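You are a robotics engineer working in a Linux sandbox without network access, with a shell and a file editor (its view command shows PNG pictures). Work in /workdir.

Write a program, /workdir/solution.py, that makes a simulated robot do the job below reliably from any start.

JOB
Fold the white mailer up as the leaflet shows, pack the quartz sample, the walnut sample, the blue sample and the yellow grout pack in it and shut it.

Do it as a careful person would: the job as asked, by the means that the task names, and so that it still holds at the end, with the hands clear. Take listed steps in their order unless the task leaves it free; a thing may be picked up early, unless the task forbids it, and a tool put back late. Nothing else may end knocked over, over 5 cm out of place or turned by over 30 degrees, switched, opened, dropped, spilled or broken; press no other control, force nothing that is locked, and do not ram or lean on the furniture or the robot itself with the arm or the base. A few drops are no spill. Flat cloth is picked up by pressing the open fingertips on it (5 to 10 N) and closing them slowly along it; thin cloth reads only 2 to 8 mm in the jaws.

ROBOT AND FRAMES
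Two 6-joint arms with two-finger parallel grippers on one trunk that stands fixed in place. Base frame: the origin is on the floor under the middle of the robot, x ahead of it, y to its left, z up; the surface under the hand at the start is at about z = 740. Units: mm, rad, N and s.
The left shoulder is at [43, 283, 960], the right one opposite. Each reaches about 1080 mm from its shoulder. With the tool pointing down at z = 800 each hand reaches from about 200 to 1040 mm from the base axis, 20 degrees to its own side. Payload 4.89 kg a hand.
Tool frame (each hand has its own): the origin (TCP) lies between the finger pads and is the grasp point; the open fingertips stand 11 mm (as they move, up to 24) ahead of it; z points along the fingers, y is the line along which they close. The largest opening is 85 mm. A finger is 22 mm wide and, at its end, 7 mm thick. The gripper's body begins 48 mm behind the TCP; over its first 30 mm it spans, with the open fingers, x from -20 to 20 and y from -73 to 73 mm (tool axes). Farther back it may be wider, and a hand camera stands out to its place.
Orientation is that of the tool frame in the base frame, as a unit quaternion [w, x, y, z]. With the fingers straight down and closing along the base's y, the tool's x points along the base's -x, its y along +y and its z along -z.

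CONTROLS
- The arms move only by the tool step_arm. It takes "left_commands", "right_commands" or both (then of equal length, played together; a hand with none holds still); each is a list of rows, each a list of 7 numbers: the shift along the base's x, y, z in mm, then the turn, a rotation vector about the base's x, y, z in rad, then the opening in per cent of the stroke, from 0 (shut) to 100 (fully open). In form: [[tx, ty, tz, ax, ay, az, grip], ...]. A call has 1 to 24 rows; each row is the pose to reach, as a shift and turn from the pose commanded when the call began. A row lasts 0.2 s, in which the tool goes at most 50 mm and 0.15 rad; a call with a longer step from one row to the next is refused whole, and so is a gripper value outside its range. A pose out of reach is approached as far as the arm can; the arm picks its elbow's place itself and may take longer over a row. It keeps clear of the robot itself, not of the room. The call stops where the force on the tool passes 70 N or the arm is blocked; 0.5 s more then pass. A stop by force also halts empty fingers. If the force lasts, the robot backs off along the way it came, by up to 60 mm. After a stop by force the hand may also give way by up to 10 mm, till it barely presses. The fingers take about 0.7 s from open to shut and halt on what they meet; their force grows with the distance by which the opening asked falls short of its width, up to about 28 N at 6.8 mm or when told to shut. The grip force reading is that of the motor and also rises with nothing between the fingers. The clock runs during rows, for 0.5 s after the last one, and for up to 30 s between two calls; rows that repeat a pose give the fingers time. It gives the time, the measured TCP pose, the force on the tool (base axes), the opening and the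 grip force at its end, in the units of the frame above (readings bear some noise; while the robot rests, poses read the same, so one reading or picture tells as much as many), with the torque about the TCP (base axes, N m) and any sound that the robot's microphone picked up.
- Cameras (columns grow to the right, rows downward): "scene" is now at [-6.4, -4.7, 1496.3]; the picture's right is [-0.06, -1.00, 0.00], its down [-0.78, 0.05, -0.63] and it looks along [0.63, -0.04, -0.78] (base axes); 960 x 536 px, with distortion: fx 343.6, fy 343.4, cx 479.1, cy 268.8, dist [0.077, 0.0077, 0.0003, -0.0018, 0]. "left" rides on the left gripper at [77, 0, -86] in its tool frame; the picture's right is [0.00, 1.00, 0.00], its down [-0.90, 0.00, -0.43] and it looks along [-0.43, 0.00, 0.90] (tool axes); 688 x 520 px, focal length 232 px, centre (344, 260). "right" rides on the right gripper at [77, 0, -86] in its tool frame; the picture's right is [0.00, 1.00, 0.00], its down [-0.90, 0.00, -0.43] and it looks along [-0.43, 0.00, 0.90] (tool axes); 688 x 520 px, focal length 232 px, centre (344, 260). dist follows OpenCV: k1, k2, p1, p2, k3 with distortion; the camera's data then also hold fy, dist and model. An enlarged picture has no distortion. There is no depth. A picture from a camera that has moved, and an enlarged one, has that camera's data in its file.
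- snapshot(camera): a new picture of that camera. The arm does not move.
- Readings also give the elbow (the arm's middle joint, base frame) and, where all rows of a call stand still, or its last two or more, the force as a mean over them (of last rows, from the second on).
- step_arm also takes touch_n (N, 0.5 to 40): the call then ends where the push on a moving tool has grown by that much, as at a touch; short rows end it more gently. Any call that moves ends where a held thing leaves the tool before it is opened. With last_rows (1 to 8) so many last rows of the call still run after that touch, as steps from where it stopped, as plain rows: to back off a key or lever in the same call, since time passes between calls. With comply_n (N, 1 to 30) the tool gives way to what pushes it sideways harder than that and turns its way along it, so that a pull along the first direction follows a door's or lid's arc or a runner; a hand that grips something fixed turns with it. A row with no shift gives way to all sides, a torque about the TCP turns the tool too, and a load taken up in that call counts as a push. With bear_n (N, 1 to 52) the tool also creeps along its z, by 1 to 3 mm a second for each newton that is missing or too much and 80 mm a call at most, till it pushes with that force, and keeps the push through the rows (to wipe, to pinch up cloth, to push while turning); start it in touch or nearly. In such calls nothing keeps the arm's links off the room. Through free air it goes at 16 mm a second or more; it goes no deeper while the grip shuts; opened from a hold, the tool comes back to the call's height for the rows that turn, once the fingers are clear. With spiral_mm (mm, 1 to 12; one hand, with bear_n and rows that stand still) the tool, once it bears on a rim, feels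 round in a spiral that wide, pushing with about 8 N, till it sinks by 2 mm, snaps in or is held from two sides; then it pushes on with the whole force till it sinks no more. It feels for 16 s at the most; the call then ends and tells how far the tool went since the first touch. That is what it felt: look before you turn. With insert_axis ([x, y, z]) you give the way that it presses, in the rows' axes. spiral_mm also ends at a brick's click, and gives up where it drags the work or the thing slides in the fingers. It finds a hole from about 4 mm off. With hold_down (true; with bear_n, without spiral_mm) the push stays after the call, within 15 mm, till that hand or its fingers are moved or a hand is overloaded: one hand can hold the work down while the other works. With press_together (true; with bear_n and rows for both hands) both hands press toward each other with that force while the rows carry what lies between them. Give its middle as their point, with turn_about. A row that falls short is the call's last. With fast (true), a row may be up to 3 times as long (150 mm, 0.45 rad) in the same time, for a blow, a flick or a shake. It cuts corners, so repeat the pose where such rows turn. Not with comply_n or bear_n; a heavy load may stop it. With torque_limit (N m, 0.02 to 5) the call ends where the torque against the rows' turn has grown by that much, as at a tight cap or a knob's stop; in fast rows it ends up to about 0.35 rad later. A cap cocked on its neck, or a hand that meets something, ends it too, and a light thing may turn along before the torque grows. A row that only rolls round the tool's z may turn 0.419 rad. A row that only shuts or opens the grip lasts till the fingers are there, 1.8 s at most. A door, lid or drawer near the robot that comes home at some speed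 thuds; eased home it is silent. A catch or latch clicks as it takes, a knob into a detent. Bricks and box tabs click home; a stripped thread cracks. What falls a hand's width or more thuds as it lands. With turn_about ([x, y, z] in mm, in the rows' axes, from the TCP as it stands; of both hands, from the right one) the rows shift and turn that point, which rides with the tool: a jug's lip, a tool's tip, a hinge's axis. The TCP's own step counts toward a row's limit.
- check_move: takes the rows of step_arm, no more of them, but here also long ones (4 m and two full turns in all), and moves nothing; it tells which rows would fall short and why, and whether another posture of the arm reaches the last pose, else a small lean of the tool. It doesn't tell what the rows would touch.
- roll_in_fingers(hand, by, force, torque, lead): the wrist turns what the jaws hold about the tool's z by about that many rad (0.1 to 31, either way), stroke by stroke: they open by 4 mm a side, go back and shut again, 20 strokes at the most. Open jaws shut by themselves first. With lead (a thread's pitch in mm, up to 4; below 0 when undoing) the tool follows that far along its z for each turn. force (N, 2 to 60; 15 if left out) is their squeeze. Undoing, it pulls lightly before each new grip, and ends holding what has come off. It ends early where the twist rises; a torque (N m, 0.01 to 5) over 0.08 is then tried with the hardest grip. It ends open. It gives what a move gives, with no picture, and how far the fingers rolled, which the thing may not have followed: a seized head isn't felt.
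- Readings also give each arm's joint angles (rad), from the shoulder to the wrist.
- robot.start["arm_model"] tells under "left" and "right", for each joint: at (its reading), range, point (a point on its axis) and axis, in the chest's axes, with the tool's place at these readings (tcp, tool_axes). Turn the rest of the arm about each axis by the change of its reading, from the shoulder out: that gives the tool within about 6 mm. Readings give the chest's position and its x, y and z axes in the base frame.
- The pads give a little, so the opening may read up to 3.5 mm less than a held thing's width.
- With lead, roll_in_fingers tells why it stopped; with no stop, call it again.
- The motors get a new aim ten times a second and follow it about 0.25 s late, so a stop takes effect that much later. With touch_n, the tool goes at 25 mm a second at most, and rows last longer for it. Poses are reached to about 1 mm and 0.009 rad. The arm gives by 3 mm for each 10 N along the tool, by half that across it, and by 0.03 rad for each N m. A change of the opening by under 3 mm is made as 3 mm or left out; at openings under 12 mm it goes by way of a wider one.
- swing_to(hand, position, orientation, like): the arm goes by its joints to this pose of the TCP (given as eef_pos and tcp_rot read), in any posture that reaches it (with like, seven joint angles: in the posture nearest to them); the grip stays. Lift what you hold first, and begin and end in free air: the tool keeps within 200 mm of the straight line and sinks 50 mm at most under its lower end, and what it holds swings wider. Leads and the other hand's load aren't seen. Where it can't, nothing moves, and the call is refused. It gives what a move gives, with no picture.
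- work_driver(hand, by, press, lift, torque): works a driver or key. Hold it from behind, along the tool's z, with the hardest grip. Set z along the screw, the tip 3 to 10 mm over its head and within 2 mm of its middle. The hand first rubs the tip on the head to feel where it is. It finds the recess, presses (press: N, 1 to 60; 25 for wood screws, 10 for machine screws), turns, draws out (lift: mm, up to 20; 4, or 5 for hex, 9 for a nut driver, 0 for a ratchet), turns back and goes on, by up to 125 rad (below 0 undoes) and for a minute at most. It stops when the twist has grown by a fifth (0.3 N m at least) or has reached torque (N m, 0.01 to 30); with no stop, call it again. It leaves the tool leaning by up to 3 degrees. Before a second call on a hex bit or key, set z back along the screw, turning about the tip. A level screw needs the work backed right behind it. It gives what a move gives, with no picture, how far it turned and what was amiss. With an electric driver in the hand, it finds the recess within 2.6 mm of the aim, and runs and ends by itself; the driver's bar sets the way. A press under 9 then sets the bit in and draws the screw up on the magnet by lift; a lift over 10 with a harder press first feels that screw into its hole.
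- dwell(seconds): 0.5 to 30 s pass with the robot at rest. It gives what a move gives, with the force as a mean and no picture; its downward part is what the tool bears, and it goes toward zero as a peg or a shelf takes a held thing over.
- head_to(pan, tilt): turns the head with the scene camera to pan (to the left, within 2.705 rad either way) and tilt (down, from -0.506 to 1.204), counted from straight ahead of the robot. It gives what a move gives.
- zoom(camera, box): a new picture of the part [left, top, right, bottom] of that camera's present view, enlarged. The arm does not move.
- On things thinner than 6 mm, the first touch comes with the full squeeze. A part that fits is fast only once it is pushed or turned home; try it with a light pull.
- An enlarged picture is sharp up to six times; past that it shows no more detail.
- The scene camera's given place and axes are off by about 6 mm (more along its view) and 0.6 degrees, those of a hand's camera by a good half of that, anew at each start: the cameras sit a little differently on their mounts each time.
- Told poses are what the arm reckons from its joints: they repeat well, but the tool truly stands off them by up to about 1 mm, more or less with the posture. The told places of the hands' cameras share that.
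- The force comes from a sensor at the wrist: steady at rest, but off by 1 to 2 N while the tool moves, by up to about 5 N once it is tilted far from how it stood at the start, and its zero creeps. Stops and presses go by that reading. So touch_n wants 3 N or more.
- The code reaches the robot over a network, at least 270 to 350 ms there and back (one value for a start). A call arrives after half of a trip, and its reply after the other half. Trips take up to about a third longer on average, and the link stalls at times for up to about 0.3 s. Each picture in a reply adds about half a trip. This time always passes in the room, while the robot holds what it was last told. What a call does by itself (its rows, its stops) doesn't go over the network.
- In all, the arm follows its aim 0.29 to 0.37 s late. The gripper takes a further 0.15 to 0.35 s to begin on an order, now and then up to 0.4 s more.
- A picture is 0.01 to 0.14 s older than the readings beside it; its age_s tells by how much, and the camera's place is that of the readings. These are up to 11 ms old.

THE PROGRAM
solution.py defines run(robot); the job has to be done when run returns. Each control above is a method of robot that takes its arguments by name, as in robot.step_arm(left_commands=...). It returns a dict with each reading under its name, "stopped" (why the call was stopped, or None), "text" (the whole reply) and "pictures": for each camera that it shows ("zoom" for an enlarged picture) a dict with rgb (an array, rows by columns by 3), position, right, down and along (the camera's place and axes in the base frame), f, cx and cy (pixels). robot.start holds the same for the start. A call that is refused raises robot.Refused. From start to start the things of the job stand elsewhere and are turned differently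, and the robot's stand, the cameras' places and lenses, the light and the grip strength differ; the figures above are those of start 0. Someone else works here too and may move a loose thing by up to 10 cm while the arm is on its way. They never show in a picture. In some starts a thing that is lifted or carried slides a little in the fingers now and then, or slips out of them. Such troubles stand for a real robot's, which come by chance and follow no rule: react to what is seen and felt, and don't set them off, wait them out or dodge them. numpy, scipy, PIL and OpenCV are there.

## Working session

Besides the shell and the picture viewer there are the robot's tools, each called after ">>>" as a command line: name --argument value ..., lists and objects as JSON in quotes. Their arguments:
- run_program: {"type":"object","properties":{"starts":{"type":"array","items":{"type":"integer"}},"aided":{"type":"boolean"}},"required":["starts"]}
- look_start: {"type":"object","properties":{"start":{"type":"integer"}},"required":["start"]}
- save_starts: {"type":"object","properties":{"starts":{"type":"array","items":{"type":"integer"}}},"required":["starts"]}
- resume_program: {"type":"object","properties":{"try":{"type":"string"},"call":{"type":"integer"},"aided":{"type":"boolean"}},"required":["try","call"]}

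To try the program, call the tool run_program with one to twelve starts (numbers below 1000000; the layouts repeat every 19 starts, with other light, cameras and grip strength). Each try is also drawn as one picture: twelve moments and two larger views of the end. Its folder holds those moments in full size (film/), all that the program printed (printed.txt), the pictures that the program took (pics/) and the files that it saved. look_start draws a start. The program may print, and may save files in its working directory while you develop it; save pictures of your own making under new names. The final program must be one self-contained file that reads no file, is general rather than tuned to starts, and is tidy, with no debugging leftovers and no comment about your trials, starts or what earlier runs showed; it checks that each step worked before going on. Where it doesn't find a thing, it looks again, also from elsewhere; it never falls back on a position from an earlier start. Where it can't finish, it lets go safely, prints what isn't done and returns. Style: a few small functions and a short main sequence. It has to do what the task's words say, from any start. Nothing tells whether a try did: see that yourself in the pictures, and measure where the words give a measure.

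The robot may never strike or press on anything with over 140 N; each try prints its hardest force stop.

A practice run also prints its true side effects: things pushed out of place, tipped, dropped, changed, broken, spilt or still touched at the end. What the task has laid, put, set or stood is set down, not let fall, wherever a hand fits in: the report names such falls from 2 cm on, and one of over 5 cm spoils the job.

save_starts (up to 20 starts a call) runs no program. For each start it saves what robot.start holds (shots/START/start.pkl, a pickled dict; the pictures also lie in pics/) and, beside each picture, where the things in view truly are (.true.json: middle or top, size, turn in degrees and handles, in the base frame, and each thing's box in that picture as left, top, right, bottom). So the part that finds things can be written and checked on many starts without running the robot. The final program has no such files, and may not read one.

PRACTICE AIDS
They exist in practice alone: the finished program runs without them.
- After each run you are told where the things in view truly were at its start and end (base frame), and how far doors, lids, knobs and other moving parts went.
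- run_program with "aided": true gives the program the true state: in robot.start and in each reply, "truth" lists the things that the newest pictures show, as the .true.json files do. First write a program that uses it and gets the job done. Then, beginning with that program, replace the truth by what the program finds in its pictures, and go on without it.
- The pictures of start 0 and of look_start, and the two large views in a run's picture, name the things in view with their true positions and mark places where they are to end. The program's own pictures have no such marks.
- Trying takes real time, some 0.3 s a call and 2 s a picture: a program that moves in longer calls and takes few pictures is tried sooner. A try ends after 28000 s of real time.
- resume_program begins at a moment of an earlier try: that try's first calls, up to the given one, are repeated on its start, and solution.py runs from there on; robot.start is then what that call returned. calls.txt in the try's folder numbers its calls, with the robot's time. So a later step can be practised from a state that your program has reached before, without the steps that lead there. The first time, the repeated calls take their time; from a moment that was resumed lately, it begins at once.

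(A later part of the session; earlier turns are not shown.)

View /tmp/a.png

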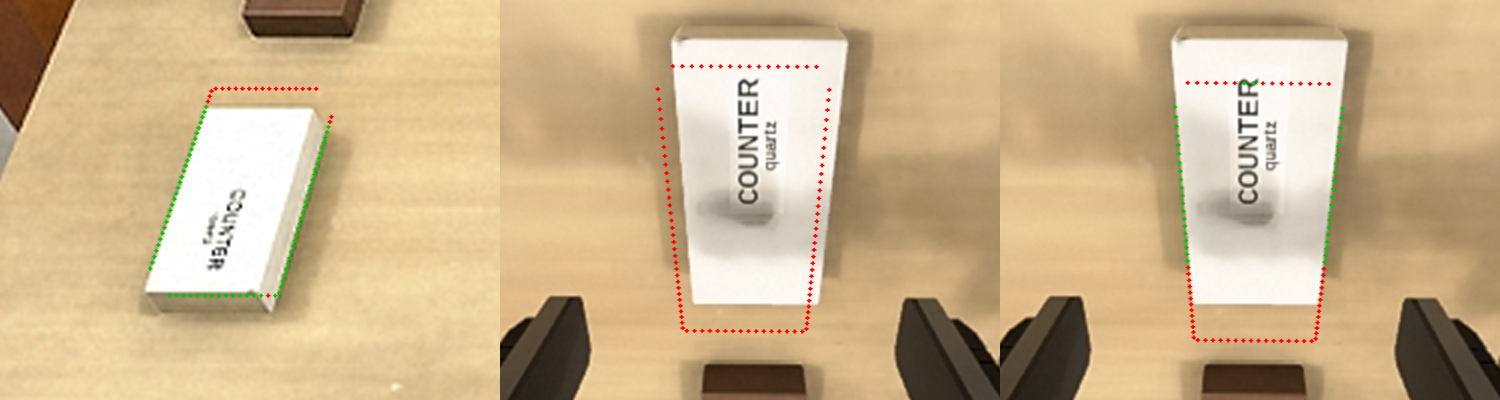

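```bash
cd /workdir; wc -l src/*.py; cat dev/build.sh
```

```text
   41 src/a_head.py
  155 src/b_shapes.py
  178 src/c_vision.py
  285 src/d_rig.py
  105 src/e_samples.py
  310 src/f_fold.py
   50 src/g_main.py
 1124 total
#!/bin/bash
# build.sh [extra files] -> solution.py
cd /workdir; cat src/[a-g]_*.py "$@" > solution.py; python3 -m py_compile solution.py
```

```bash
cd /workdir; cat src/a_head.py src/b_shapes.py src/c_vision.py
```

```text
"""Folds a roll-end mailer from its flat blank, packs four samples in it and shuts it.

Places are given in the mailer's frame: u to the right, v toward the lid, z up from the table.
A side s is -1 (left) or 1 (right), an end e is -1 (front) or 1 (back). Angles are in degrees.
"""
import re
from collections import defaultdict

import cv2
import numpy as np
from scipy.spatial.transform import Rotation

TABLE = 740.0
U, V, Z = np.eye(3)
SIDES = (-1, 1)
HAND = {-1: 'left', 1: 'right'}


class Failed(Exception):
    """A step did not work, and trying again did not help."""


def vec(*parts):
    return np.array(parts, float)


def unit(v):
    return v / np.linalg.norm(v, axis=-1, keepdims=True)


def sin(a):
    return np.sin(np.radians(a))


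def cos(a):
    return np.cos(np.radians(a))


def turn(axis, a):
    return cv2.Rodrigues(np.radians(a) * axis)[0]


# ---------------------------------------------------------------- shapes

def blank_panels():
    """The panels of the blank: name -> (parent, point of its crease, way out from it, outline)."""
    def whole(half):
        return half + [(-u, v) for u, v in half[::-1]]

    def side(s, e, outline):
        return [(s * u, e * v) for u, v in outline]

    panels = {
        'base': (None, 0 * U, V, whole([(108.3, -66.5), (108.3, 66.5)])),
        ('wall', -1): ('base', -66.5 * V, -V, whole([(105, -66.5), (105, -139.3)])),
        ('wall', 1): ('base', 66.5 * V, V, whole([(105, 66.5), (105, 139.6)])),
        'lid': (('wall', 1), 139.6 * V, V, whole([(97.3, 139.6), (97.3, 268)])),
        'tuck': ('lid', 268 * V, V, whole([(92, 268), (92, 317), (87, 329), (74, 335)]))}
    for s in SIDES:
        for e in SIDES:
            panels['ear', s, e] = (('wall', e), s * 105 * U, s * U, side(
                s, e, [(105, 69.5), (166.5, 69.5), (166.5, 121.5), (140, 134.7), (105, 136.7)]))
        panels['outer', s] = ('base', s * 108.3 * U, s * U, side(
            s, 1, [(108.3, -67.5), (181.3, -67.5), (181.3, 67.5), (108.3, 67.5)]))
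        panels['top', s] = (('outer', s), s * 181.3 * U, s * U, side(
            s, 1, [(181.3, -64), (188.1, -64), (188.1, 64), (181.3, 64)]))
        panels['inner', s] = (('top', s), s * 188.1 * U, s * U, side(
            s, 1, [(188.1, -63), (258.2, -61.2), (258.2, 61.2), (188.1, 63)]))
        panels['wing', s] = ('lid', s * 97.3 * U, s * U, side(
            s, 1, [(97.3, 140.5), (110, 143.3), (125.5, 152.3), (140.7, 167.3), (160.4, 195.5), (160.4, 239), (97.3, 261.3)]))
    return panels


PANELS = blank_panels()
SPANS = {'wall': (-2, 110, 1.5), 'ear': (-40, 125, 2), 'outer': (-2, 100, 2), 'wing': (0, 125, 2),
         'tuck': (0, 90, 2), 'lid': (-4, 62, 2)}
WALLS = ('wall', -1), ('wall', 1)


def within(outline, points):
    """Which of the points lie in the convex outline."""
    a = np.array(outline, float)
    along, to = np.roll(a, -1, 0) - a, points[:, None, :2] - a
    cross = along[:, 0] * to[..., 1] - along[:, 1] * to[..., 0]
    return (cross >= 0).all(1) | (cross <= 0).all(1)


def rim(outline, spacing=5):
    """Points along a convex outline, with the ways along it and out of it."""
    corners = np.pad(np.array(outline, float), ((0, 0), (0, 1)))
    rows = []
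    for a, b in zip(corners, np.roll(corners, -1, 0)):
        n, along = int(np.linalg.norm(b - a) / spacing), unit(b - a)
        out = np.cross(along, Z)
        out *= np.sign(out @ (a - corners.mean(0)))
        rows += [(a + (b - a) * (k + .5) / n, along, out) for k in range(n)]
    return np.array(rows)


RIMS = {name: rim(panel[3]) for name, panel in PANELS.items()}
CUT = {name: ~np.any([within(panel[3], rows[:, 0] + .5 * rows[:, 2]) for panel in PANELS.values()], 0)
       for name, rows in RIMS.items()}


def hangs_on(name, other):
    return name == other or name is not None and hangs_on(PANELS[name][0], other)


def stand(state):
    """Axes and origin of a thing that lies at x, y, yaw."""
    return turn(Z, state['yaw']), vec(state['x'], state['y'], TABLE + state['z'])


class Mailer:
    """The mailer's shape; a state holds its place and the angle of each panel."""
    radius, tint = 60, vec(-1, 0, 1)

    @staticmethod
    def parts(state):
        """Axes and origin of each panel's middle plane."""
        R, o = stand(state)
        parts = {None: (R, o + 1.5 * Z)}
        for name, (parent, crease, out, _) in PANELS.items():
            (R, o), T = parts[parent], turn(np.cross(out, Z), state[name])
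            parts[name] = (R @ T, o + R @ (crease - T @ crease))
        del parts[None]
        return parts

    @staticmethod
    def depth(parts, eye, points):
        """How far behind each point the ray from the eye first meets card."""
        ray = unit(points - eye)
        first = np.full(len(points), np.inf)
        for name, (R, o) in parts.items():
            start, way = (eye - o) @ R, ray @ R
            t = -start[2] / np.where(abs(way[:, 2]) < 1e-6, 1e-6, way[:, 2])
            hit = (t > 0) & within(PANELS[name][3], start + t[:, None] * way)
            first[hit] = np.minimum(first[hit], t[hit])
        return first - np.linalg.norm(points - eye, axis=1)

    def edges(self, state, eye):
        """The edges that show from the eye, for each panel in its own axes: the rim of its face,
        and the far side of a cut edge that stands before other card."""
        parts, cut = self.parts(state), np.concatenate(list(CUT.values()))
        rims = np.concatenate([RIMS[name] @ R.T + np.outer(U, o) for name, (R, o) in parts.items()])
        behind = self.depth(parts, eye, rims[:, 0] + 4.5 * rims[:, 2])
        shows = (self.depth(parts, eye, rims[:, 0] - 3 * rims[:, 2]) > -2) & (behind > np.where(cut, 12, 999))
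        twice = shows & (behind < np.inf) & ((unit(eye - rims[:, 0]) * rims[:, 2]).sum(1) > .5)
        edges, at = {}, 0
        for name, (R, o) in parts.items():
            rows = RIMS[name]
            face, mine = np.outer(U, 1.5 * np.sign((eye - o) @ R[:, 2]) * Z), slice(at, at + len(rows))
            edges[name] = np.concatenate([rows[shows[mine]] + face, rows[twice[mine]] * [[1], [1], [-1]] - face])
            at += len(rows)
        return edges


class Solid:
    """A shape of one part."""

    @staticmethod
    def parts(state):
        return {'body': stand(state)}


class Sample(Solid):
    """A block. colour is its red over green, green over blue and green, as logarithms less the
    table's; tint weighs the logarithms of red, green and blue so that it stands out from the table."""

    def __init__(self, name, size, colour, tint):
        self.name, self.size, self.colour, self.tint = name, vec(*size), vec(*colour), vec(*tint)
        self.outline = self.size[:2] / 2 * [(1, 1), (-1, 1), (-1, -1), (1, -1)]
        self.radius = self.size[0] / 2

    def edges(self, state, eye):
        """Its silhouette: the foot of the sides that face the eye, the top of the others."""
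        (R, o), rows = stand(state), rim(self.outline, 3)
        rows[:, 0, 2] = self.size[2] * ((((eye - o) @ R - rows[:, 0]) * rows[:, 2]).sum(1) < 0)
        return {'body': rows}


class TableEdge(Solid):
    tint = vec(0, 1, 0)

    @staticmethod
    def edges(state, eye):
        return {'body': np.array([(u * U, U, -V) for u in range(-420, 421, 10)])}


MAILER = Mailer()
QUARTZ = Sample('quartz sample', (100, 50, 20), (-.14, -.23, .3), (-.6, 0, 1))
WALNUT = Sample('walnut sample', (100, 50, 19), (.15, -.02, -.72), (.6, -1, 0))
BLUE = Sample('blue sample', (100, 50, 18), (-.36, -.57, -.55), (-1, 0, .6))
YELLOW = Sample('yellow grout pack', (90, 45, 18), (0, .88, .05), (0, .5, -1))
SAMPLES = (QUARTZ, WALNUT, BLUE, YELLOW)


# ---------------------------------------------------------------- seeing

class View:
    """A picture without distortion; mounts holds how its camera sits off its told place."""

    def __init__(self, picture, camera, mounts):
        self.camera, self.mounts, self.f = camera, mounts, picture['f']
        self.centre = vec(picture['cx'], picture['cy'])
        self.told = np.array([picture[k] for k in ('right', 'down', 'along')]).T, vec(*picture['position'])
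        rgb = np.asarray(picture['rgb'], np.float32)
        self.log = np.log(cv2.GaussianBlur(rgb, (0, 0), 1.0) + 8)
        self.size = vec(rgb.shape[1], rgb.shape[0] if camera == 'scene' else self.centre[1] + .1 * self.f)

    def pose(self):
        off = vec(*(self.mounts[self.camera, k] for k in range(6)))
        R, o = self.told
        return R @ turn(off[3:], 1), o + R @ off[:3]

    def project(self, points):
        R, o = self.pose()
        p = (points - o) @ R
        return self.centre + self.f * p[..., :2] / np.maximum(p[..., 2:], 1)

    def sample(self, image, pixels):
        """The image at the pixels, and NaN outside the part that is free of the hand."""
        flat = pixels.reshape(-1, pixels.shape[-2], 2).astype(np.float32)
        found = cv2.remap(image.astype(np.float32), flat, None, cv2.INTER_LINEAR).reshape(pixels.shape[:-1] + image.shape[2:])
        found[((pixels < 1) | (pixels > self.size - 2)).any(-1)] = np.nan
        return found


def placed(shape, state, edges):
    parts = shape.parts(state)
    return np.concatenate([rows @ parts[name][0].T + np.outer(U, parts[name][1]) for name, rows in edges.items()])


def outline_in(view, rows):
    """Pixels of edge points, their outward normals, and the pixels that a mm takes there."""
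    at = view.project(rows[..., 0, :])
    along, out = (view.project(rows[..., 0, :] + rows[..., k, :]) - at for k in (1, 2))
    normal = unit(along[..., ::-1] * (1, -1))
    normal *= np.sign((normal * out).sum(-1, keepdims=True))
    return at, normal, view.f / np.linalg.norm(rows[..., 0, :] - view.pose()[1], axis=-1)


def contrast(view, image, rows, width):
    """For each edge point from 0 to 1: how clearly the image falls off across it."""
    at, normal, scale = outline_in(view, rows)
    step = normal * scale[..., None] * width
    return np.nan_to_num(np.tanh((view.sample(image, at - step) - view.sample(image, at + step)) / .15)).clip(0)


def search(view, shape, state, reach, swing, width=9):
    """Moves the state to the best place within reach (mm) and swing (degrees); gives its score."""
    image = cv2.GaussianBlur(view.log @ shape.tint, (0, 0), width * view.f / np.linalg.norm(view.pose()[1] - stand(state)[1]) / 3)
    shifts = np.pad(np.mgrid[-reach:reach + 1:width, -reach:reach + 1:width].reshape(2, -1).T, ((0, 0), (0, 1)))
    best = (-1, 0, 0 * U)
    for yaw in state['yaw'] + np.arange(-swing, swing + .1, 20 * width / shape.radius):
        trial = defaultdict(float, state, yaw=yaw)
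        rows = placed(shape, trial, shape.edges(trial, view.pose()[1]))
        rows = rows[::1 + len(rows) // 120] + shifts[:, None, None] * U[:, None]
        scores = contrast(view, image, rows, width * .8).mean(1)
        best = max(best, (scores.max(), yaw, shifts[scores.argmax()]), key=lambda b: b[0])
    state.update(x=state['x'] + best[2][0], y=state['y'] + best[2][1], yaw=best[1])
    return best[0]


def scan(view, box, name):
    """Sets the panel to the angle at which its cut edges, and those that it carries, show best: as a
    thin brown line, or as a step from card to wood. In doubt it keeps near the angle that it has."""
    eye, image, expected = view.pose()[1], view.log @ MAILER.tint, box[name]
    scale = view.f / np.linalg.norm(eye - stand(box)[1])
    lines = cv2.morphologyEx(image, cv2.MORPH_BLACKHAT, np.ones((2 * int(3 * scale) + 1,) * 2, np.uint8))
    lines = np.tanh(22 * (cv2.GaussianBlur(lines, (0, 0), scale) - .01))
    cuts = {part: RIMS[part][CUT[part]] for part in PANELS if hangs_on(part, name)}

    def score(a):
        box[name] = a
        rows = placed(MAILER, box, cuts)
        hidden = MAILER.depth(MAILER.parts(box), eye, rows[:, 0] - rows[:, 2]) < -2
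        seen = np.maximum(view.sample(lines, view.project(rows[:, 0])), contrast(view, image / 1.5, rows, 2.5))
        return np.where(hidden | np.isnan(seen), .25, seen).mean() + .15 * np.exp(-((a - expected) / 30) ** 2)
    box[name] = max(np.arange(*SPANS[name if name in SPANS else name[0]]), key=score)


def lid_is_down(view, box):
    """Whether the lid's bright top reaches right up to the front wall, and no farther."""
    (M, o), (v, u) = stand(box), np.mgrid[-80:51:2, -80:81:4]
    light = np.percentile(view.sample(view.log[..., 1], view.project(np.dstack([u, v, 0 * u + 76]) @ M.T + o)), 80, axis=1)
    dark = v[light < np.median(light) - .18, 0]
    return len(dark) > 0 and -70 <= dark.max() <= -60


def match(view, image, rows, reach):
    """For each edge point: the pixel of the picture's nearest edge, its normal, its scale, a weight."""
    at, normal, scale = outline_in(view, rows)
    t = np.arange(-reach - .5, reach + .6, .25)
    profile = view.sample(image, at[:, None] + (normal * scale[:, None])[:, None] * t[:, None])
    fall = np.nan_to_num(profile[:, :-2] - profile[:, 2:]) * 2 / np.minimum(scale, 1.3)[:, None]
    peak = (fall[:, 1:-1] >= fall[:, :-2]) & (fall[:, 1:-1] > fall[:, 2:]) & (fall[:, 1:-1] > .025)
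    merit = np.sqrt(np.where(peak, fall[:, 1:-1], 0)) * np.exp(-(t[2:-2] / reach) ** 2)
    return at + normal * (scale * t[2:-2][merit.argmax(1)])[:, None], normal, scale, np.minimum(merit.max(1) / .25, 1)


def fit(views, shape, state, slack, reaches=(9, 6, 4, 3, 2)):
    """Draws the shape's edges onto those in the views. slack names what may change, and by about how
    much: keys of the state or of the cameras' mounts. Gives the share of the edges that were found."""
    homes = [views[0].mounts if key in views[0].mounts else state for key in slack]
    first, sigma = vec(*(home[key] for home, key in zip(homes, slack))), vec(*slack.values())
    images, x = [view.log @ shape.tint for view in views], first.copy()

    def misses(x):
        for home, key, value in zip(homes, slack, x):
            home[key] = value
        return np.concatenate([((view.project(placed(shape, state, e)[:, 0]) - m[0]) * m[1]).sum(1) / m[2]
                               for view, e, m in zip(views, edges, matches)])
    for reach in reaches:
        edges = [shape.edges(state, view.pose()[1]) for view in views]
        matches = [match(view, image, placed(shape, state, e), reach) for view, image, e in zip(views, images, edges)]
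        sure, miss = np.concatenate([m[3] for m in matches]), misses(x)
        slope = np.array([(misses(x + d) - miss) / .01 for d in .01 * np.eye(len(x))]).T
        step = 0 * x
        for _ in range(6):
            weight = .2 * sure / (1 + ((miss + slope @ step) / (reach / 3)) ** 2) ** 2
            step = np.linalg.solve((slope.T * weight) @ slope + np.diag(sigma ** -2),
                                   (first - x) / sigma ** 2 - (slope.T * weight) @ miss)
        x += step
        miss = misses(x)
    inside = np.concatenate([~np.isnan(view.sample(image, m[0])) for view, image, m in zip(views, images, matches)])
    return ((sure > .3) & (abs(miss) < 1.2)).sum() / max(inside.sum(), 1)


def find_edge(view, beyond):
    """The table's front edge: the first long dark line on the way from x = beyond to the robot."""
    xs, yaws, image = np.arange(beyond, 250, -3.), np.arange(-95, -84.9, .5), view.log @ TableEdge.tint
    rows = [placed(TableEdge, defaultdict(float, yaw=yaw), TableEdge.edges(None, None)) for yaw in yaws]
    scores = np.array([contrast(view, image, r + xs[:, None, None, None] * np.outer(U, U), 4).mean(1) for r in rows])
    clear = np.flatnonzero(scores.max(0) > .65)
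    if not len(clear):
        return None
    j, i = np.unravel_index(scores[:, clear[0]:clear[0] + 4].argmax(), scores[:, clear[0]:clear[0] + 4].shape)
    edge = defaultdict(float, x=xs[clear[0] + i], yaw=yaws[j])
    return edge if fit([view], TableEdge, edge, {'x': 10, 'yaw': 2}, (6, 4, 3)) > .4 else None


class Plan:
    """The table seen from above, each cell named for the nearest colour: a sample's or the wood's."""
    CELL = 3.

    def __init__(self, view, edge, mailer):
        x, y = np.mgrid[edge['x'] - 45:edge['x'] + 560:self.CELL, -750:750:self.CELL]
        self.cells = np.dstack([x, y, 0 * x + TABLE + 12])
        colour = view.sample(view.log, view.project(self.cells)) @ np.array([(1, -1, 0), (0, 1, -1), (0, 1, 0)]).T
        colour -= np.nanmedian(colour[(x > edge['x'] + 20) & (abs(y) < 500)], 0)
        known = [sample.colour for sample in SAMPLES] + [(0, 0, 0), (.02, .03, -.65), (.5, .35, -.5), (-.15, -.22, -1.5)]
        self.kind = np.linalg.norm((np.nan_to_num(colour, nan=-9)[:, :, None] - known) * (1.5, 1, .12), axis=-1).argmin(-1)
        eye, points = view.pose()[1], self.cells.reshape(-1, 3)
        self.covered = (MAILER.depth(MAILER.parts(mailer), eye, points) < np.inf).reshape(x.shape)
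        self.wood = np.isin(self.kind, (len(SAMPLES), len(SAMPLES) + 1)) & ~self.covered & (x > edge['x'])

    def share(self, mask, size, yaw, hole=(0, 0)):
        """For each cell: how much of a rectangle around it, less a hole, lies in the mask."""
        n = int(np.hypot(*size) / 2 / self.CELL) + 1
        p = abs(np.dstack(np.mgrid[-n:n + 1, -n:n + 1]) * self.CELL @ turn(Z, yaw)[:2, :2]) * 2
        kernel = (p < size).all(-1) & ~(p < hole).all(-1)
        return cv2.filter2D(mask.astype(np.float32), -1, kernel / kernel.sum(), borderType=cv2.BORDER_CONSTANT)

    def guess(self, sample):
        """The state in which a patch of the sample's colour and size best stands out on the wood."""
        mask, size, best = (self.kind == SAMPLES.index(sample)) & ~self.covered, sample.size[:2], (0, None)
        for yaw in range(0, 180, 10):
            score = self.share(mask, size, yaw) * self.share(self.wood | self.covered, size + 50, yaw, size + 18)
            x, y, _ = self.cells.reshape(-1, 3)[score.argmax()]
            best = max(best, (score.max(), defaultdict(float, x=x, y=y, yaw=yaw)), key=lambda b: b[0])
        return best
```

```bash
cd /workdir; cat src/d_rig.py src/e_samples.py
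```

```text
# ---------------------------------------------------------------- moving

class Blocked(Exception):
    """A move was stopped by force, or lost what it carried."""


def tool(z, x):
    """Tool axes with the fingers along z and the camera's side toward x."""
    z = unit(vec(*z))
    x = unit(x - z * (x @ z))
    return np.column_stack([x, np.cross(z, x), z])


UPRIGHT = tool(-Z, -V)


def tip_ahead(grip):
    """How far the fingertips stand ahead of the TCP at this opening (per cent)."""
    return np.sqrt(57.5 ** 2 - (.425 * grip - 5.5) ** 2) - 33


def rotvec(R):
    return Rotation.from_matrix(R).as_rotvec()


def between(a, b, f):
    return a[0] + f * (b[0] - a[0]), cv2.Rodrigues(f * rotvec(b[1] @ a[1].T))[0] @ a[1], a[2] + f * (b[2] - a[2])


class Rig:
    """The robot and what it knows. A pose is (TCP, axes, grip) in the base frame; a waypoint is
    (fingertips, axes, grip) in the mailer's frame."""

    def __init__(self, robot):
        self.robot, self.reply = robot, robot.start
        self.box = defaultdict(float, x=650, y=0, yaw=-90)
        self.mounts = {(camera, k): 0. for camera in ('scene', 'left', 'right') for k in range(6)}
        self.aim = {s: self.measured(s, min(self.width(s) / .85, 100)) for s in SIDES}
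        self.scene = self.seen = self.edge = self.carrier = None
        self.bent = {}

    def width(self, s):
        return max(self.reply[HAND[s] + '_width'], 0)

    def measured(self, s, grip):
        w, x, y, z = self.reply[HAND[s] + '_tcp_rot']
        return vec(*self.reply[HAND[s] + '_eef_pos']), Rotation.from_quat([x, y, z, w]).as_matrix(), grip

    def pose(self, waypoint):
        (M, o), (tip, R, grip) = stand(self.box), waypoint
        return o + M @ (tip - R[:, 2] * tip_ahead(grip)), M @ R, grip

    def waypoint(self, pose):
        (M, o), (p, R, grip) = stand(self.box), pose
        return M.T @ (p + R[:, 2] * tip_ahead(grip) - o), M.T @ R, grip

    def here(self, s):
        return self.waypoint(self.aim[s])

    def rows(self, paths, step):
        """The poses of both hands, row by row, along their waypoints."""
        rows, last = [], self.aim
        for i in range(max(map(len, paths.values()))):
            goal = {**last, **{s: self.pose(path[min(i, len(path) - 1)]) for s, path in paths.items()}}
            n = max(max(np.linalg.norm(goal[s][0] - last[s][0]) / step,
                        np.linalg.norm(rotvec(goal[s][1] @ last[s][1].T)) / .14) for s in paths)
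            n = max(int(np.ceil(n - 1e-6)), 1)
            rows += [{s: between(last[s], goal[s], (k + 1) / n) for s in SIDES} for k in range(n)]
            last = goal
        return rows

    def go(self, paths, step=40, **options):
        """Moves the hands along their waypoints. Gives whether a touch that was asked for ended it."""
        rows, hands = self.rows(paths, step), set(paths)
        while rows:
            commands = {HAND[s] + '_commands': np.array([
                [*row[s][0] - self.aim[s][0], *rotvec(row[s][1] @ self.aim[s][1].T), row[s][2]]
                for row in rows[:24]]).tolist() for s in hands}
            self.reply = self.robot.step_arm(**commands, **options)
            why = self.reply['stopped']
            if not why:
                self.aim, rows = rows[:24][-1], rows[24:]
                continue
            n = int(re.search(r'row (\d+)|$', why).group(1) or 1)
            self.aim = {s: self.measured(s, rows[:n][-1][s][2]) for s in SIDES}
            if 'as was asked' in why:
                return True
            if self.carrier or 'left the tool' not in why:
                raise Blocked(why)
            rows, hands = rows[n:] or rows[-1:], SIDES
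        return False

    def move(self, s, path, step=40, **options):
        return self.go({s: path}, step, **options)

    def dwell(self, seconds):
        self.reply = self.robot.dwell(seconds=seconds)

    def turn_head(self, pan, tilt):
        self.robot.head_to(pan=pan, tilt=tilt)
        self.scene = View(self.robot.snapshot(camera='scene')['pictures']['scene'], 'scene', self.mounts)

    def zoom(self, points, margin):
        """An enlarged scene picture that holds the points with a margin (mm) around them."""
        pixels = self.scene.project(np.array(points))
        low, high = pixels.min(0), pixels.max(0)
        half = max(((high - low) / 2 + margin * self.scene.f / 850) / (1, .56)) * vec(1, .56)
        half *= min(1, *(self.scene.size / 2 - 1) / half)
        middle = np.clip((low + high) / 2, half, self.scene.size - 1 - half)
        box = [int(p) for p in (*middle - half, *middle + half)]
        return View(self.robot.zoom(camera='scene', box=box)['pictures']['zoom'], 'scene', self.mounts)

    def survey(self):
        return self.zoom([(x, y, TABLE) for x in (430, 1050) for y in (-600, 600)], 40)

    def hand_view(self, s):
        return View(self.robot.snapshot(camera=HAND[s])['pictures'][HAND[s]], HAND[s], self.mounts)


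def shifted(waypoint, by):
    return (waypoint[0] + by, *waypoint[1:])


def backed(waypoint, by):
    return shifted(waypoint, -by * waypoint[1][:, 2])


def touching(point, normal, R):
    """Shut fingers whose foremost corner lies on the plane through the point with this normal."""
    return point + normal * (11 * abs(normal @ R[:, 0]) + 7 * abs(normal @ R[:, 1])), R, 0


def leaning(s, lean):
    """Fingers that point inward and down from the side s, the camera to the front."""
    return tool((-s * sin(lean), 0, -cos(lean)), -V)


def sideways(s):
    """Fingers that point down and close along v, the camera to the side s."""
    return tool(-Z, s * U)


def gate(s, R=UPRIGHT, grip=0, z=130):
    """The place beside the mailer by which a hand comes and goes, clear of the lid and its wings."""
    return vec(s * 280, -20, z), R, grip


def home(g, s):
    """Out of the scene camera's sight."""
    return g.waypoint((vec(520, s * -480, TABLE + 324), tool(-Z, -U), 0))


def way_to(s, goal, z=110):
    """Waypoints from home to a goal that is free from above."""
    (u, v, _), R, grip = goal
    return [gate(s, R, grip), (vec(u, min(v, -20), z), R, grip), (vec(u, v, z), R, grip), goal]


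def way_home(g, s):
    tip, R, grip = g.here(s)
    path = []
    if tip[2] < 8 and grip > 0:
        grip = min(grip + 8, 100)
        path += [(tip + 18 * Z, R, grip)] * 2
    z = max(tip[2], 110)
    path.append((vec(*tip[:2], z), R, grip))
    if s * tip[0] < 260:
        path += [(vec(tip[0], min(tip[1], -20), z), R, grip), gate(s, R, grip, max(z, 130))]
    return path + [home(g, s)]


def park(g, sides=SIDES):
    away = [s for s in sides if np.linalg.norm(g.here(s)[0] - home(g, s)[0]) > 5]
    if away:
        g.go({s: way_home(g, s) for s in away})
    for s in away:
        if np.linalg.norm(g.measured(s, 0)[0] - g.aim[s][0]) > 1:
            g.aim[s] = g.measured(s, 0)


def back_out(g):
    """After a stop: hands that are down open a little and draw back along their fingers."""
    for s in SIDES:
        tip, R, grip = g.here(s)
        if tip[2] < 290:
            grip = min(max(grip, g.width(s) / .85) + 12, 100)
            g.move(s, [(tip, R, grip)] * 2 + [backed((tip, R, grip), 90)], step=15)


def press_down(g, s, u, v, R, grip, depth):
    """Holds the card on the table with the open fingertips."""
    above = (vec(u, v, 12), R, grip)
    g.move(s, way_to(s, above))
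    g.move(s, [shifted(above, -(12 + depth) * Z)], step=4)


def clamp(g, s, u=70):
    press_down(g, s, s * u, -3, sideways(s), 50, 5)


def hold_aside(g, s):
    press_down(g, s, s * 232, 25, sideways(s), 62, 8)


# ---------------------------------------------------------------- keeping track

def corners(box):
    return [R @ vec(u, v, 0) + o for name, (R, o) in MAILER.parts(box).items() for u, v in PANELS[name][3]]


def measure(g, box, names):
    """A close look at the mailer where it is thought to be: how well it fits, its state and the view."""
    box, place = defaultdict(float, box), {'x': 10, 'y': 10, 'yaw': 3}
    view = g.zoom(corners(box), 50)
    search(view, MAILER, box, 20, 6, 4)
    fit([view], MAILER, box, place, (6, 4, 3))
    for name in PANELS:
        if name in names:
            scan(view, box, name)
    angles = {name: 3 for name in (*names, *WALLS) if box[name]}
    return fit([view], MAILER, box, {**place, **angles}, (4, 3, 2, 2)), box, view


def look(g, names=()):
    """Measures the mailer's place and the named panels, with both hands out of sight."""
    park(g)
    best = measure(g, g.box, names)
    for pan, enough in ((0, .62), (.12, .5), (-.12, .5)):
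        if best[0] > enough:
            break
        g.turn_head(pan, .9)
        box = defaultdict(float, g.box)
        search(g.zoom(corners(box), 160), MAILER, box, 128, 40, 8)
        best = max(best, measure(g, box, names), key=lambda b: b[0])
    if best[0] < .45:
        raise Failed('the mailer is not to be seen')
    _, g.box, g.seen = best


def ensure(g, what, done, step, names=(), tries=3):
    """Takes the step, and measures the named panels after it, until done() holds."""
    for _ in range(tries):
        if done():
            return
        try:
            step()
        except Blocked:
            back_out(g)
        look(g, names)
    if not done():
        raise Failed(what)


def find_blank(g):
    """Finds the blank and the table's edge, and with the blank as a target, the cameras' true places."""
    mounts = {(camera, k): (6 if k < 3 else .6) * (1 if camera == 'scene' else .6) for camera, k in g.mounts}
    place = {'x': 20, 'y': 20, 'yaw': 5}
    for pan, tilt in ((0, .9), (0, .9), (.15, .8), (-.15, 1.)):
        park(g)
        g.turn_head(pan, tilt)
        g.mounts.update(dict.fromkeys(g.mounts, 0.))
        if search(g.survey(), MAILER, g.box, 240, 180, 12) < .6:
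            continue
        views = []
        for way in (lambda s: (vec(s * 140, 90, 160), UPRIGHT, 0), lambda s: (vec(s * 230, 20, 160), sideways(-s), 0)):
            g.go({s: [way(s)] for s in SIDES})
            g.dwell(.5)
            views += [g.hand_view(s) for s in SIDES]
        g.go({s: [home(g, s)] for s in SIDES})
        near = g.zoom(corners(g.box), 40)
        fit(views, MAILER, g.box, place, (25, 18, 12))
        if fit([near] + views, MAILER, g.box, {**place, **mounts}, (20, 14, 9, 6, 4, 3, 2, 2)) > .78:
            g.box['yaw'] = (g.box['yaw'] + 270) % 360 - 270
            g.edge = find_edge(g.survey(), g.box['x'])
            if g.edge:
                return
    raise Failed('the blank or the edge of the table is not to be seen')


def edge_v(g, u=0):
    """The v at which the table's edge crosses the line u."""
    (M, o), (E, e) = stand(g.box), stand(g.edge)
    return (e - o - u * M[:, 0]) @ E[:, 1] / (M[:, 1] @ E[:, 1])


# ---------------------------------------------------------------- samples

def find_samples(g, wanted=SAMPLES):
    """The states of the wanted samples on the table, and the plan in which they were found."""
    park(g)
    for pan, tilt in ((.2, .85), (-.2, .95), (0, .9)):
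        view = g.survey()
        plan, found = Plan(view, g.edge, g.box), {}
        for sample in wanted:
            score, state = plan.guess(sample)
            if score > .3 and fit([view], sample, state, {'x': 15, 'y': 15, 'yaw': 10}, (12, 9, 6, 4, 3)) > .35:
                found[sample] = state
        if len(found) == len(wanted):
            return found, plan
        g.turn_head(pan, tilt)
    raise Failed(' and '.join(f'the {sample.name}' for sample in wanted if sample not in found) + ' not found')


def grasp(g, sample, state, extra):
    """Fingers round the sample where it lies, open by extra (mm), leaning away from the lid."""
    (R, o), (M, origin) = stand(state), stand(g.box)
    along = M.T @ R[:, 0] * -np.sign(R[0, 0] + 1e-9)
    return M.T @ (o - origin) + 4.5 * Z, tool(-Z * cos(7) - along * sin(7), along), (sample.size[1] + extra) / .85


def pick(g, sample, state):
    """Takes the sample up, after a second look from above it. Gives the hand that holds it."""
    s = -1 if state['y'] > g.box['y'] else 1
    seen = defaultdict(float, state)
    g.move(s, [shifted(grasp(g, sample, seen, 30), z * Z) for z in (150, 65)])
    if fit([g.hand_view(s)], sample, seen, {'x': 10, 'y': 10, 'yaw': 6}, (9, 6, 4, 3, 2)) < .5:
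        raise Blocked('it is no longer there')
    around = grasp(g, sample, seen, 17)
    g.move(s, [shifted(around, 22 * Z)] * 2)
    if g.move(s, [around], step=5, touch_n=8):
        raise Blocked('a finger met something')
    tight = grasp(g, sample, seen, -8)
    g.move(s, [tight] * 3 + [shifted(tight, 10 * Z)], step=10)
    if abs(g.width(s) - sample.size[1]) > 4:
        raise Blocked('it is not in the fingers')
    g.carrier = s
    return s


def set_down(g, sample, s, path, floor):
    """Carries the sample along the path, lowers it till it stands on floor (mm) and lets go."""
    tip, R, grip = path[-1]
    g.move(s, path + [(vec(*tip[:2], floor + 24), R, grip)], step=25)
    if abs(g.width(s) - sample.size[1]) > 4:
        raise Blocked('it has left the fingers')
    g.move(s, [(vec(*tip[:2], floor - 1), R, grip)], step=3, touch_n=5)
    g.carrier = None
    free = (g.here(s)[0], R, (sample.size[1] + 7) / .85)
    g.move(s, [free] * 3 + [shifted(free, 30 * Z), (vec(*tip[:2], 100), *free[1:])], step=15)


def free_spot(g, plan, sample, state, least):
    """The nearest bare place for the sample that is at least so far to its side."""
    x, y = plan.cells[..., 0], plan.cells[..., 1]
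    R, o = stand(state)
    own = (abs((plan.cells - o) @ R)[..., :2] < sample.size[:2] / 2 + 18).all(-1)
    bare = plan.share(plan.wood | own, (135, 105), 0)
    out = y * np.sign(state['y']) - least - 33
    cost = np.hypot(x - o[0], y - o[1]) + 5000 * (1 - bare) + 1e4 * ((out < 0) | (out > 45) | (x < g.edge['x'] + 100))
    return defaultdict(float, x=x.flat[cost.argmin()], y=y.flat[cost.argmin()], yaw=0)


def make_room(g):
    """Puts aside those samples that lie where the blank or the hands have to go."""
    for _ in range(10):
        found, plan = find_samples(g)
        least = {sample: max(345, np.sign(state['y']) * g.box['y'] + 285) for sample, state in found.items()}
        near = [sample for sample, state in found.items() if least[sample] > abs(
            placed(sample, state, sample.edges(state, 0 * U))[:, 0, 1]).min()]
        if not near:
            return
        sample = max(near, key=lambda n: abs(found[n]['y']))
        spot = grasp(g, sample, free_spot(g, plan, sample, found[sample], least[sample]), -8)
        try:
            s = pick(g, sample, found[sample])
            set_down(g, sample, s, [shifted(g.here(s), 18 * Z), shifted(spot, 28 * Z)], 0)
        except Blocked:
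            g.carrier = None
            back_out(g)
    raise Failed('the samples could not be moved out of the way')


def pack(g, sample, u, floor):
    """Lays the sample in the box at u, on floor (mm)."""
    R, tight = tool((0, sin(7), -cos(7)), -V), (sample.size[1] - 8) / .85
    for _ in range(5):
        state = find_samples(g, [sample])[0][sample]
        try:
            s = pick(g, sample, state)
            path = [shifted(g.here(s), 18 * Z)] + [(vec(*p), R, tight) for p in (
                (s * 200, -8, 35), (s * 190, -8, 102), (u, 2, 100), (u, 6, 90))]
            set_down(g, sample, s, path, floor)
            return look(g)
        except Blocked:
            g.carrier = None
            back_out(g)
            look(g)
    raise Failed(f'the {sample.name} could not be packed')
```

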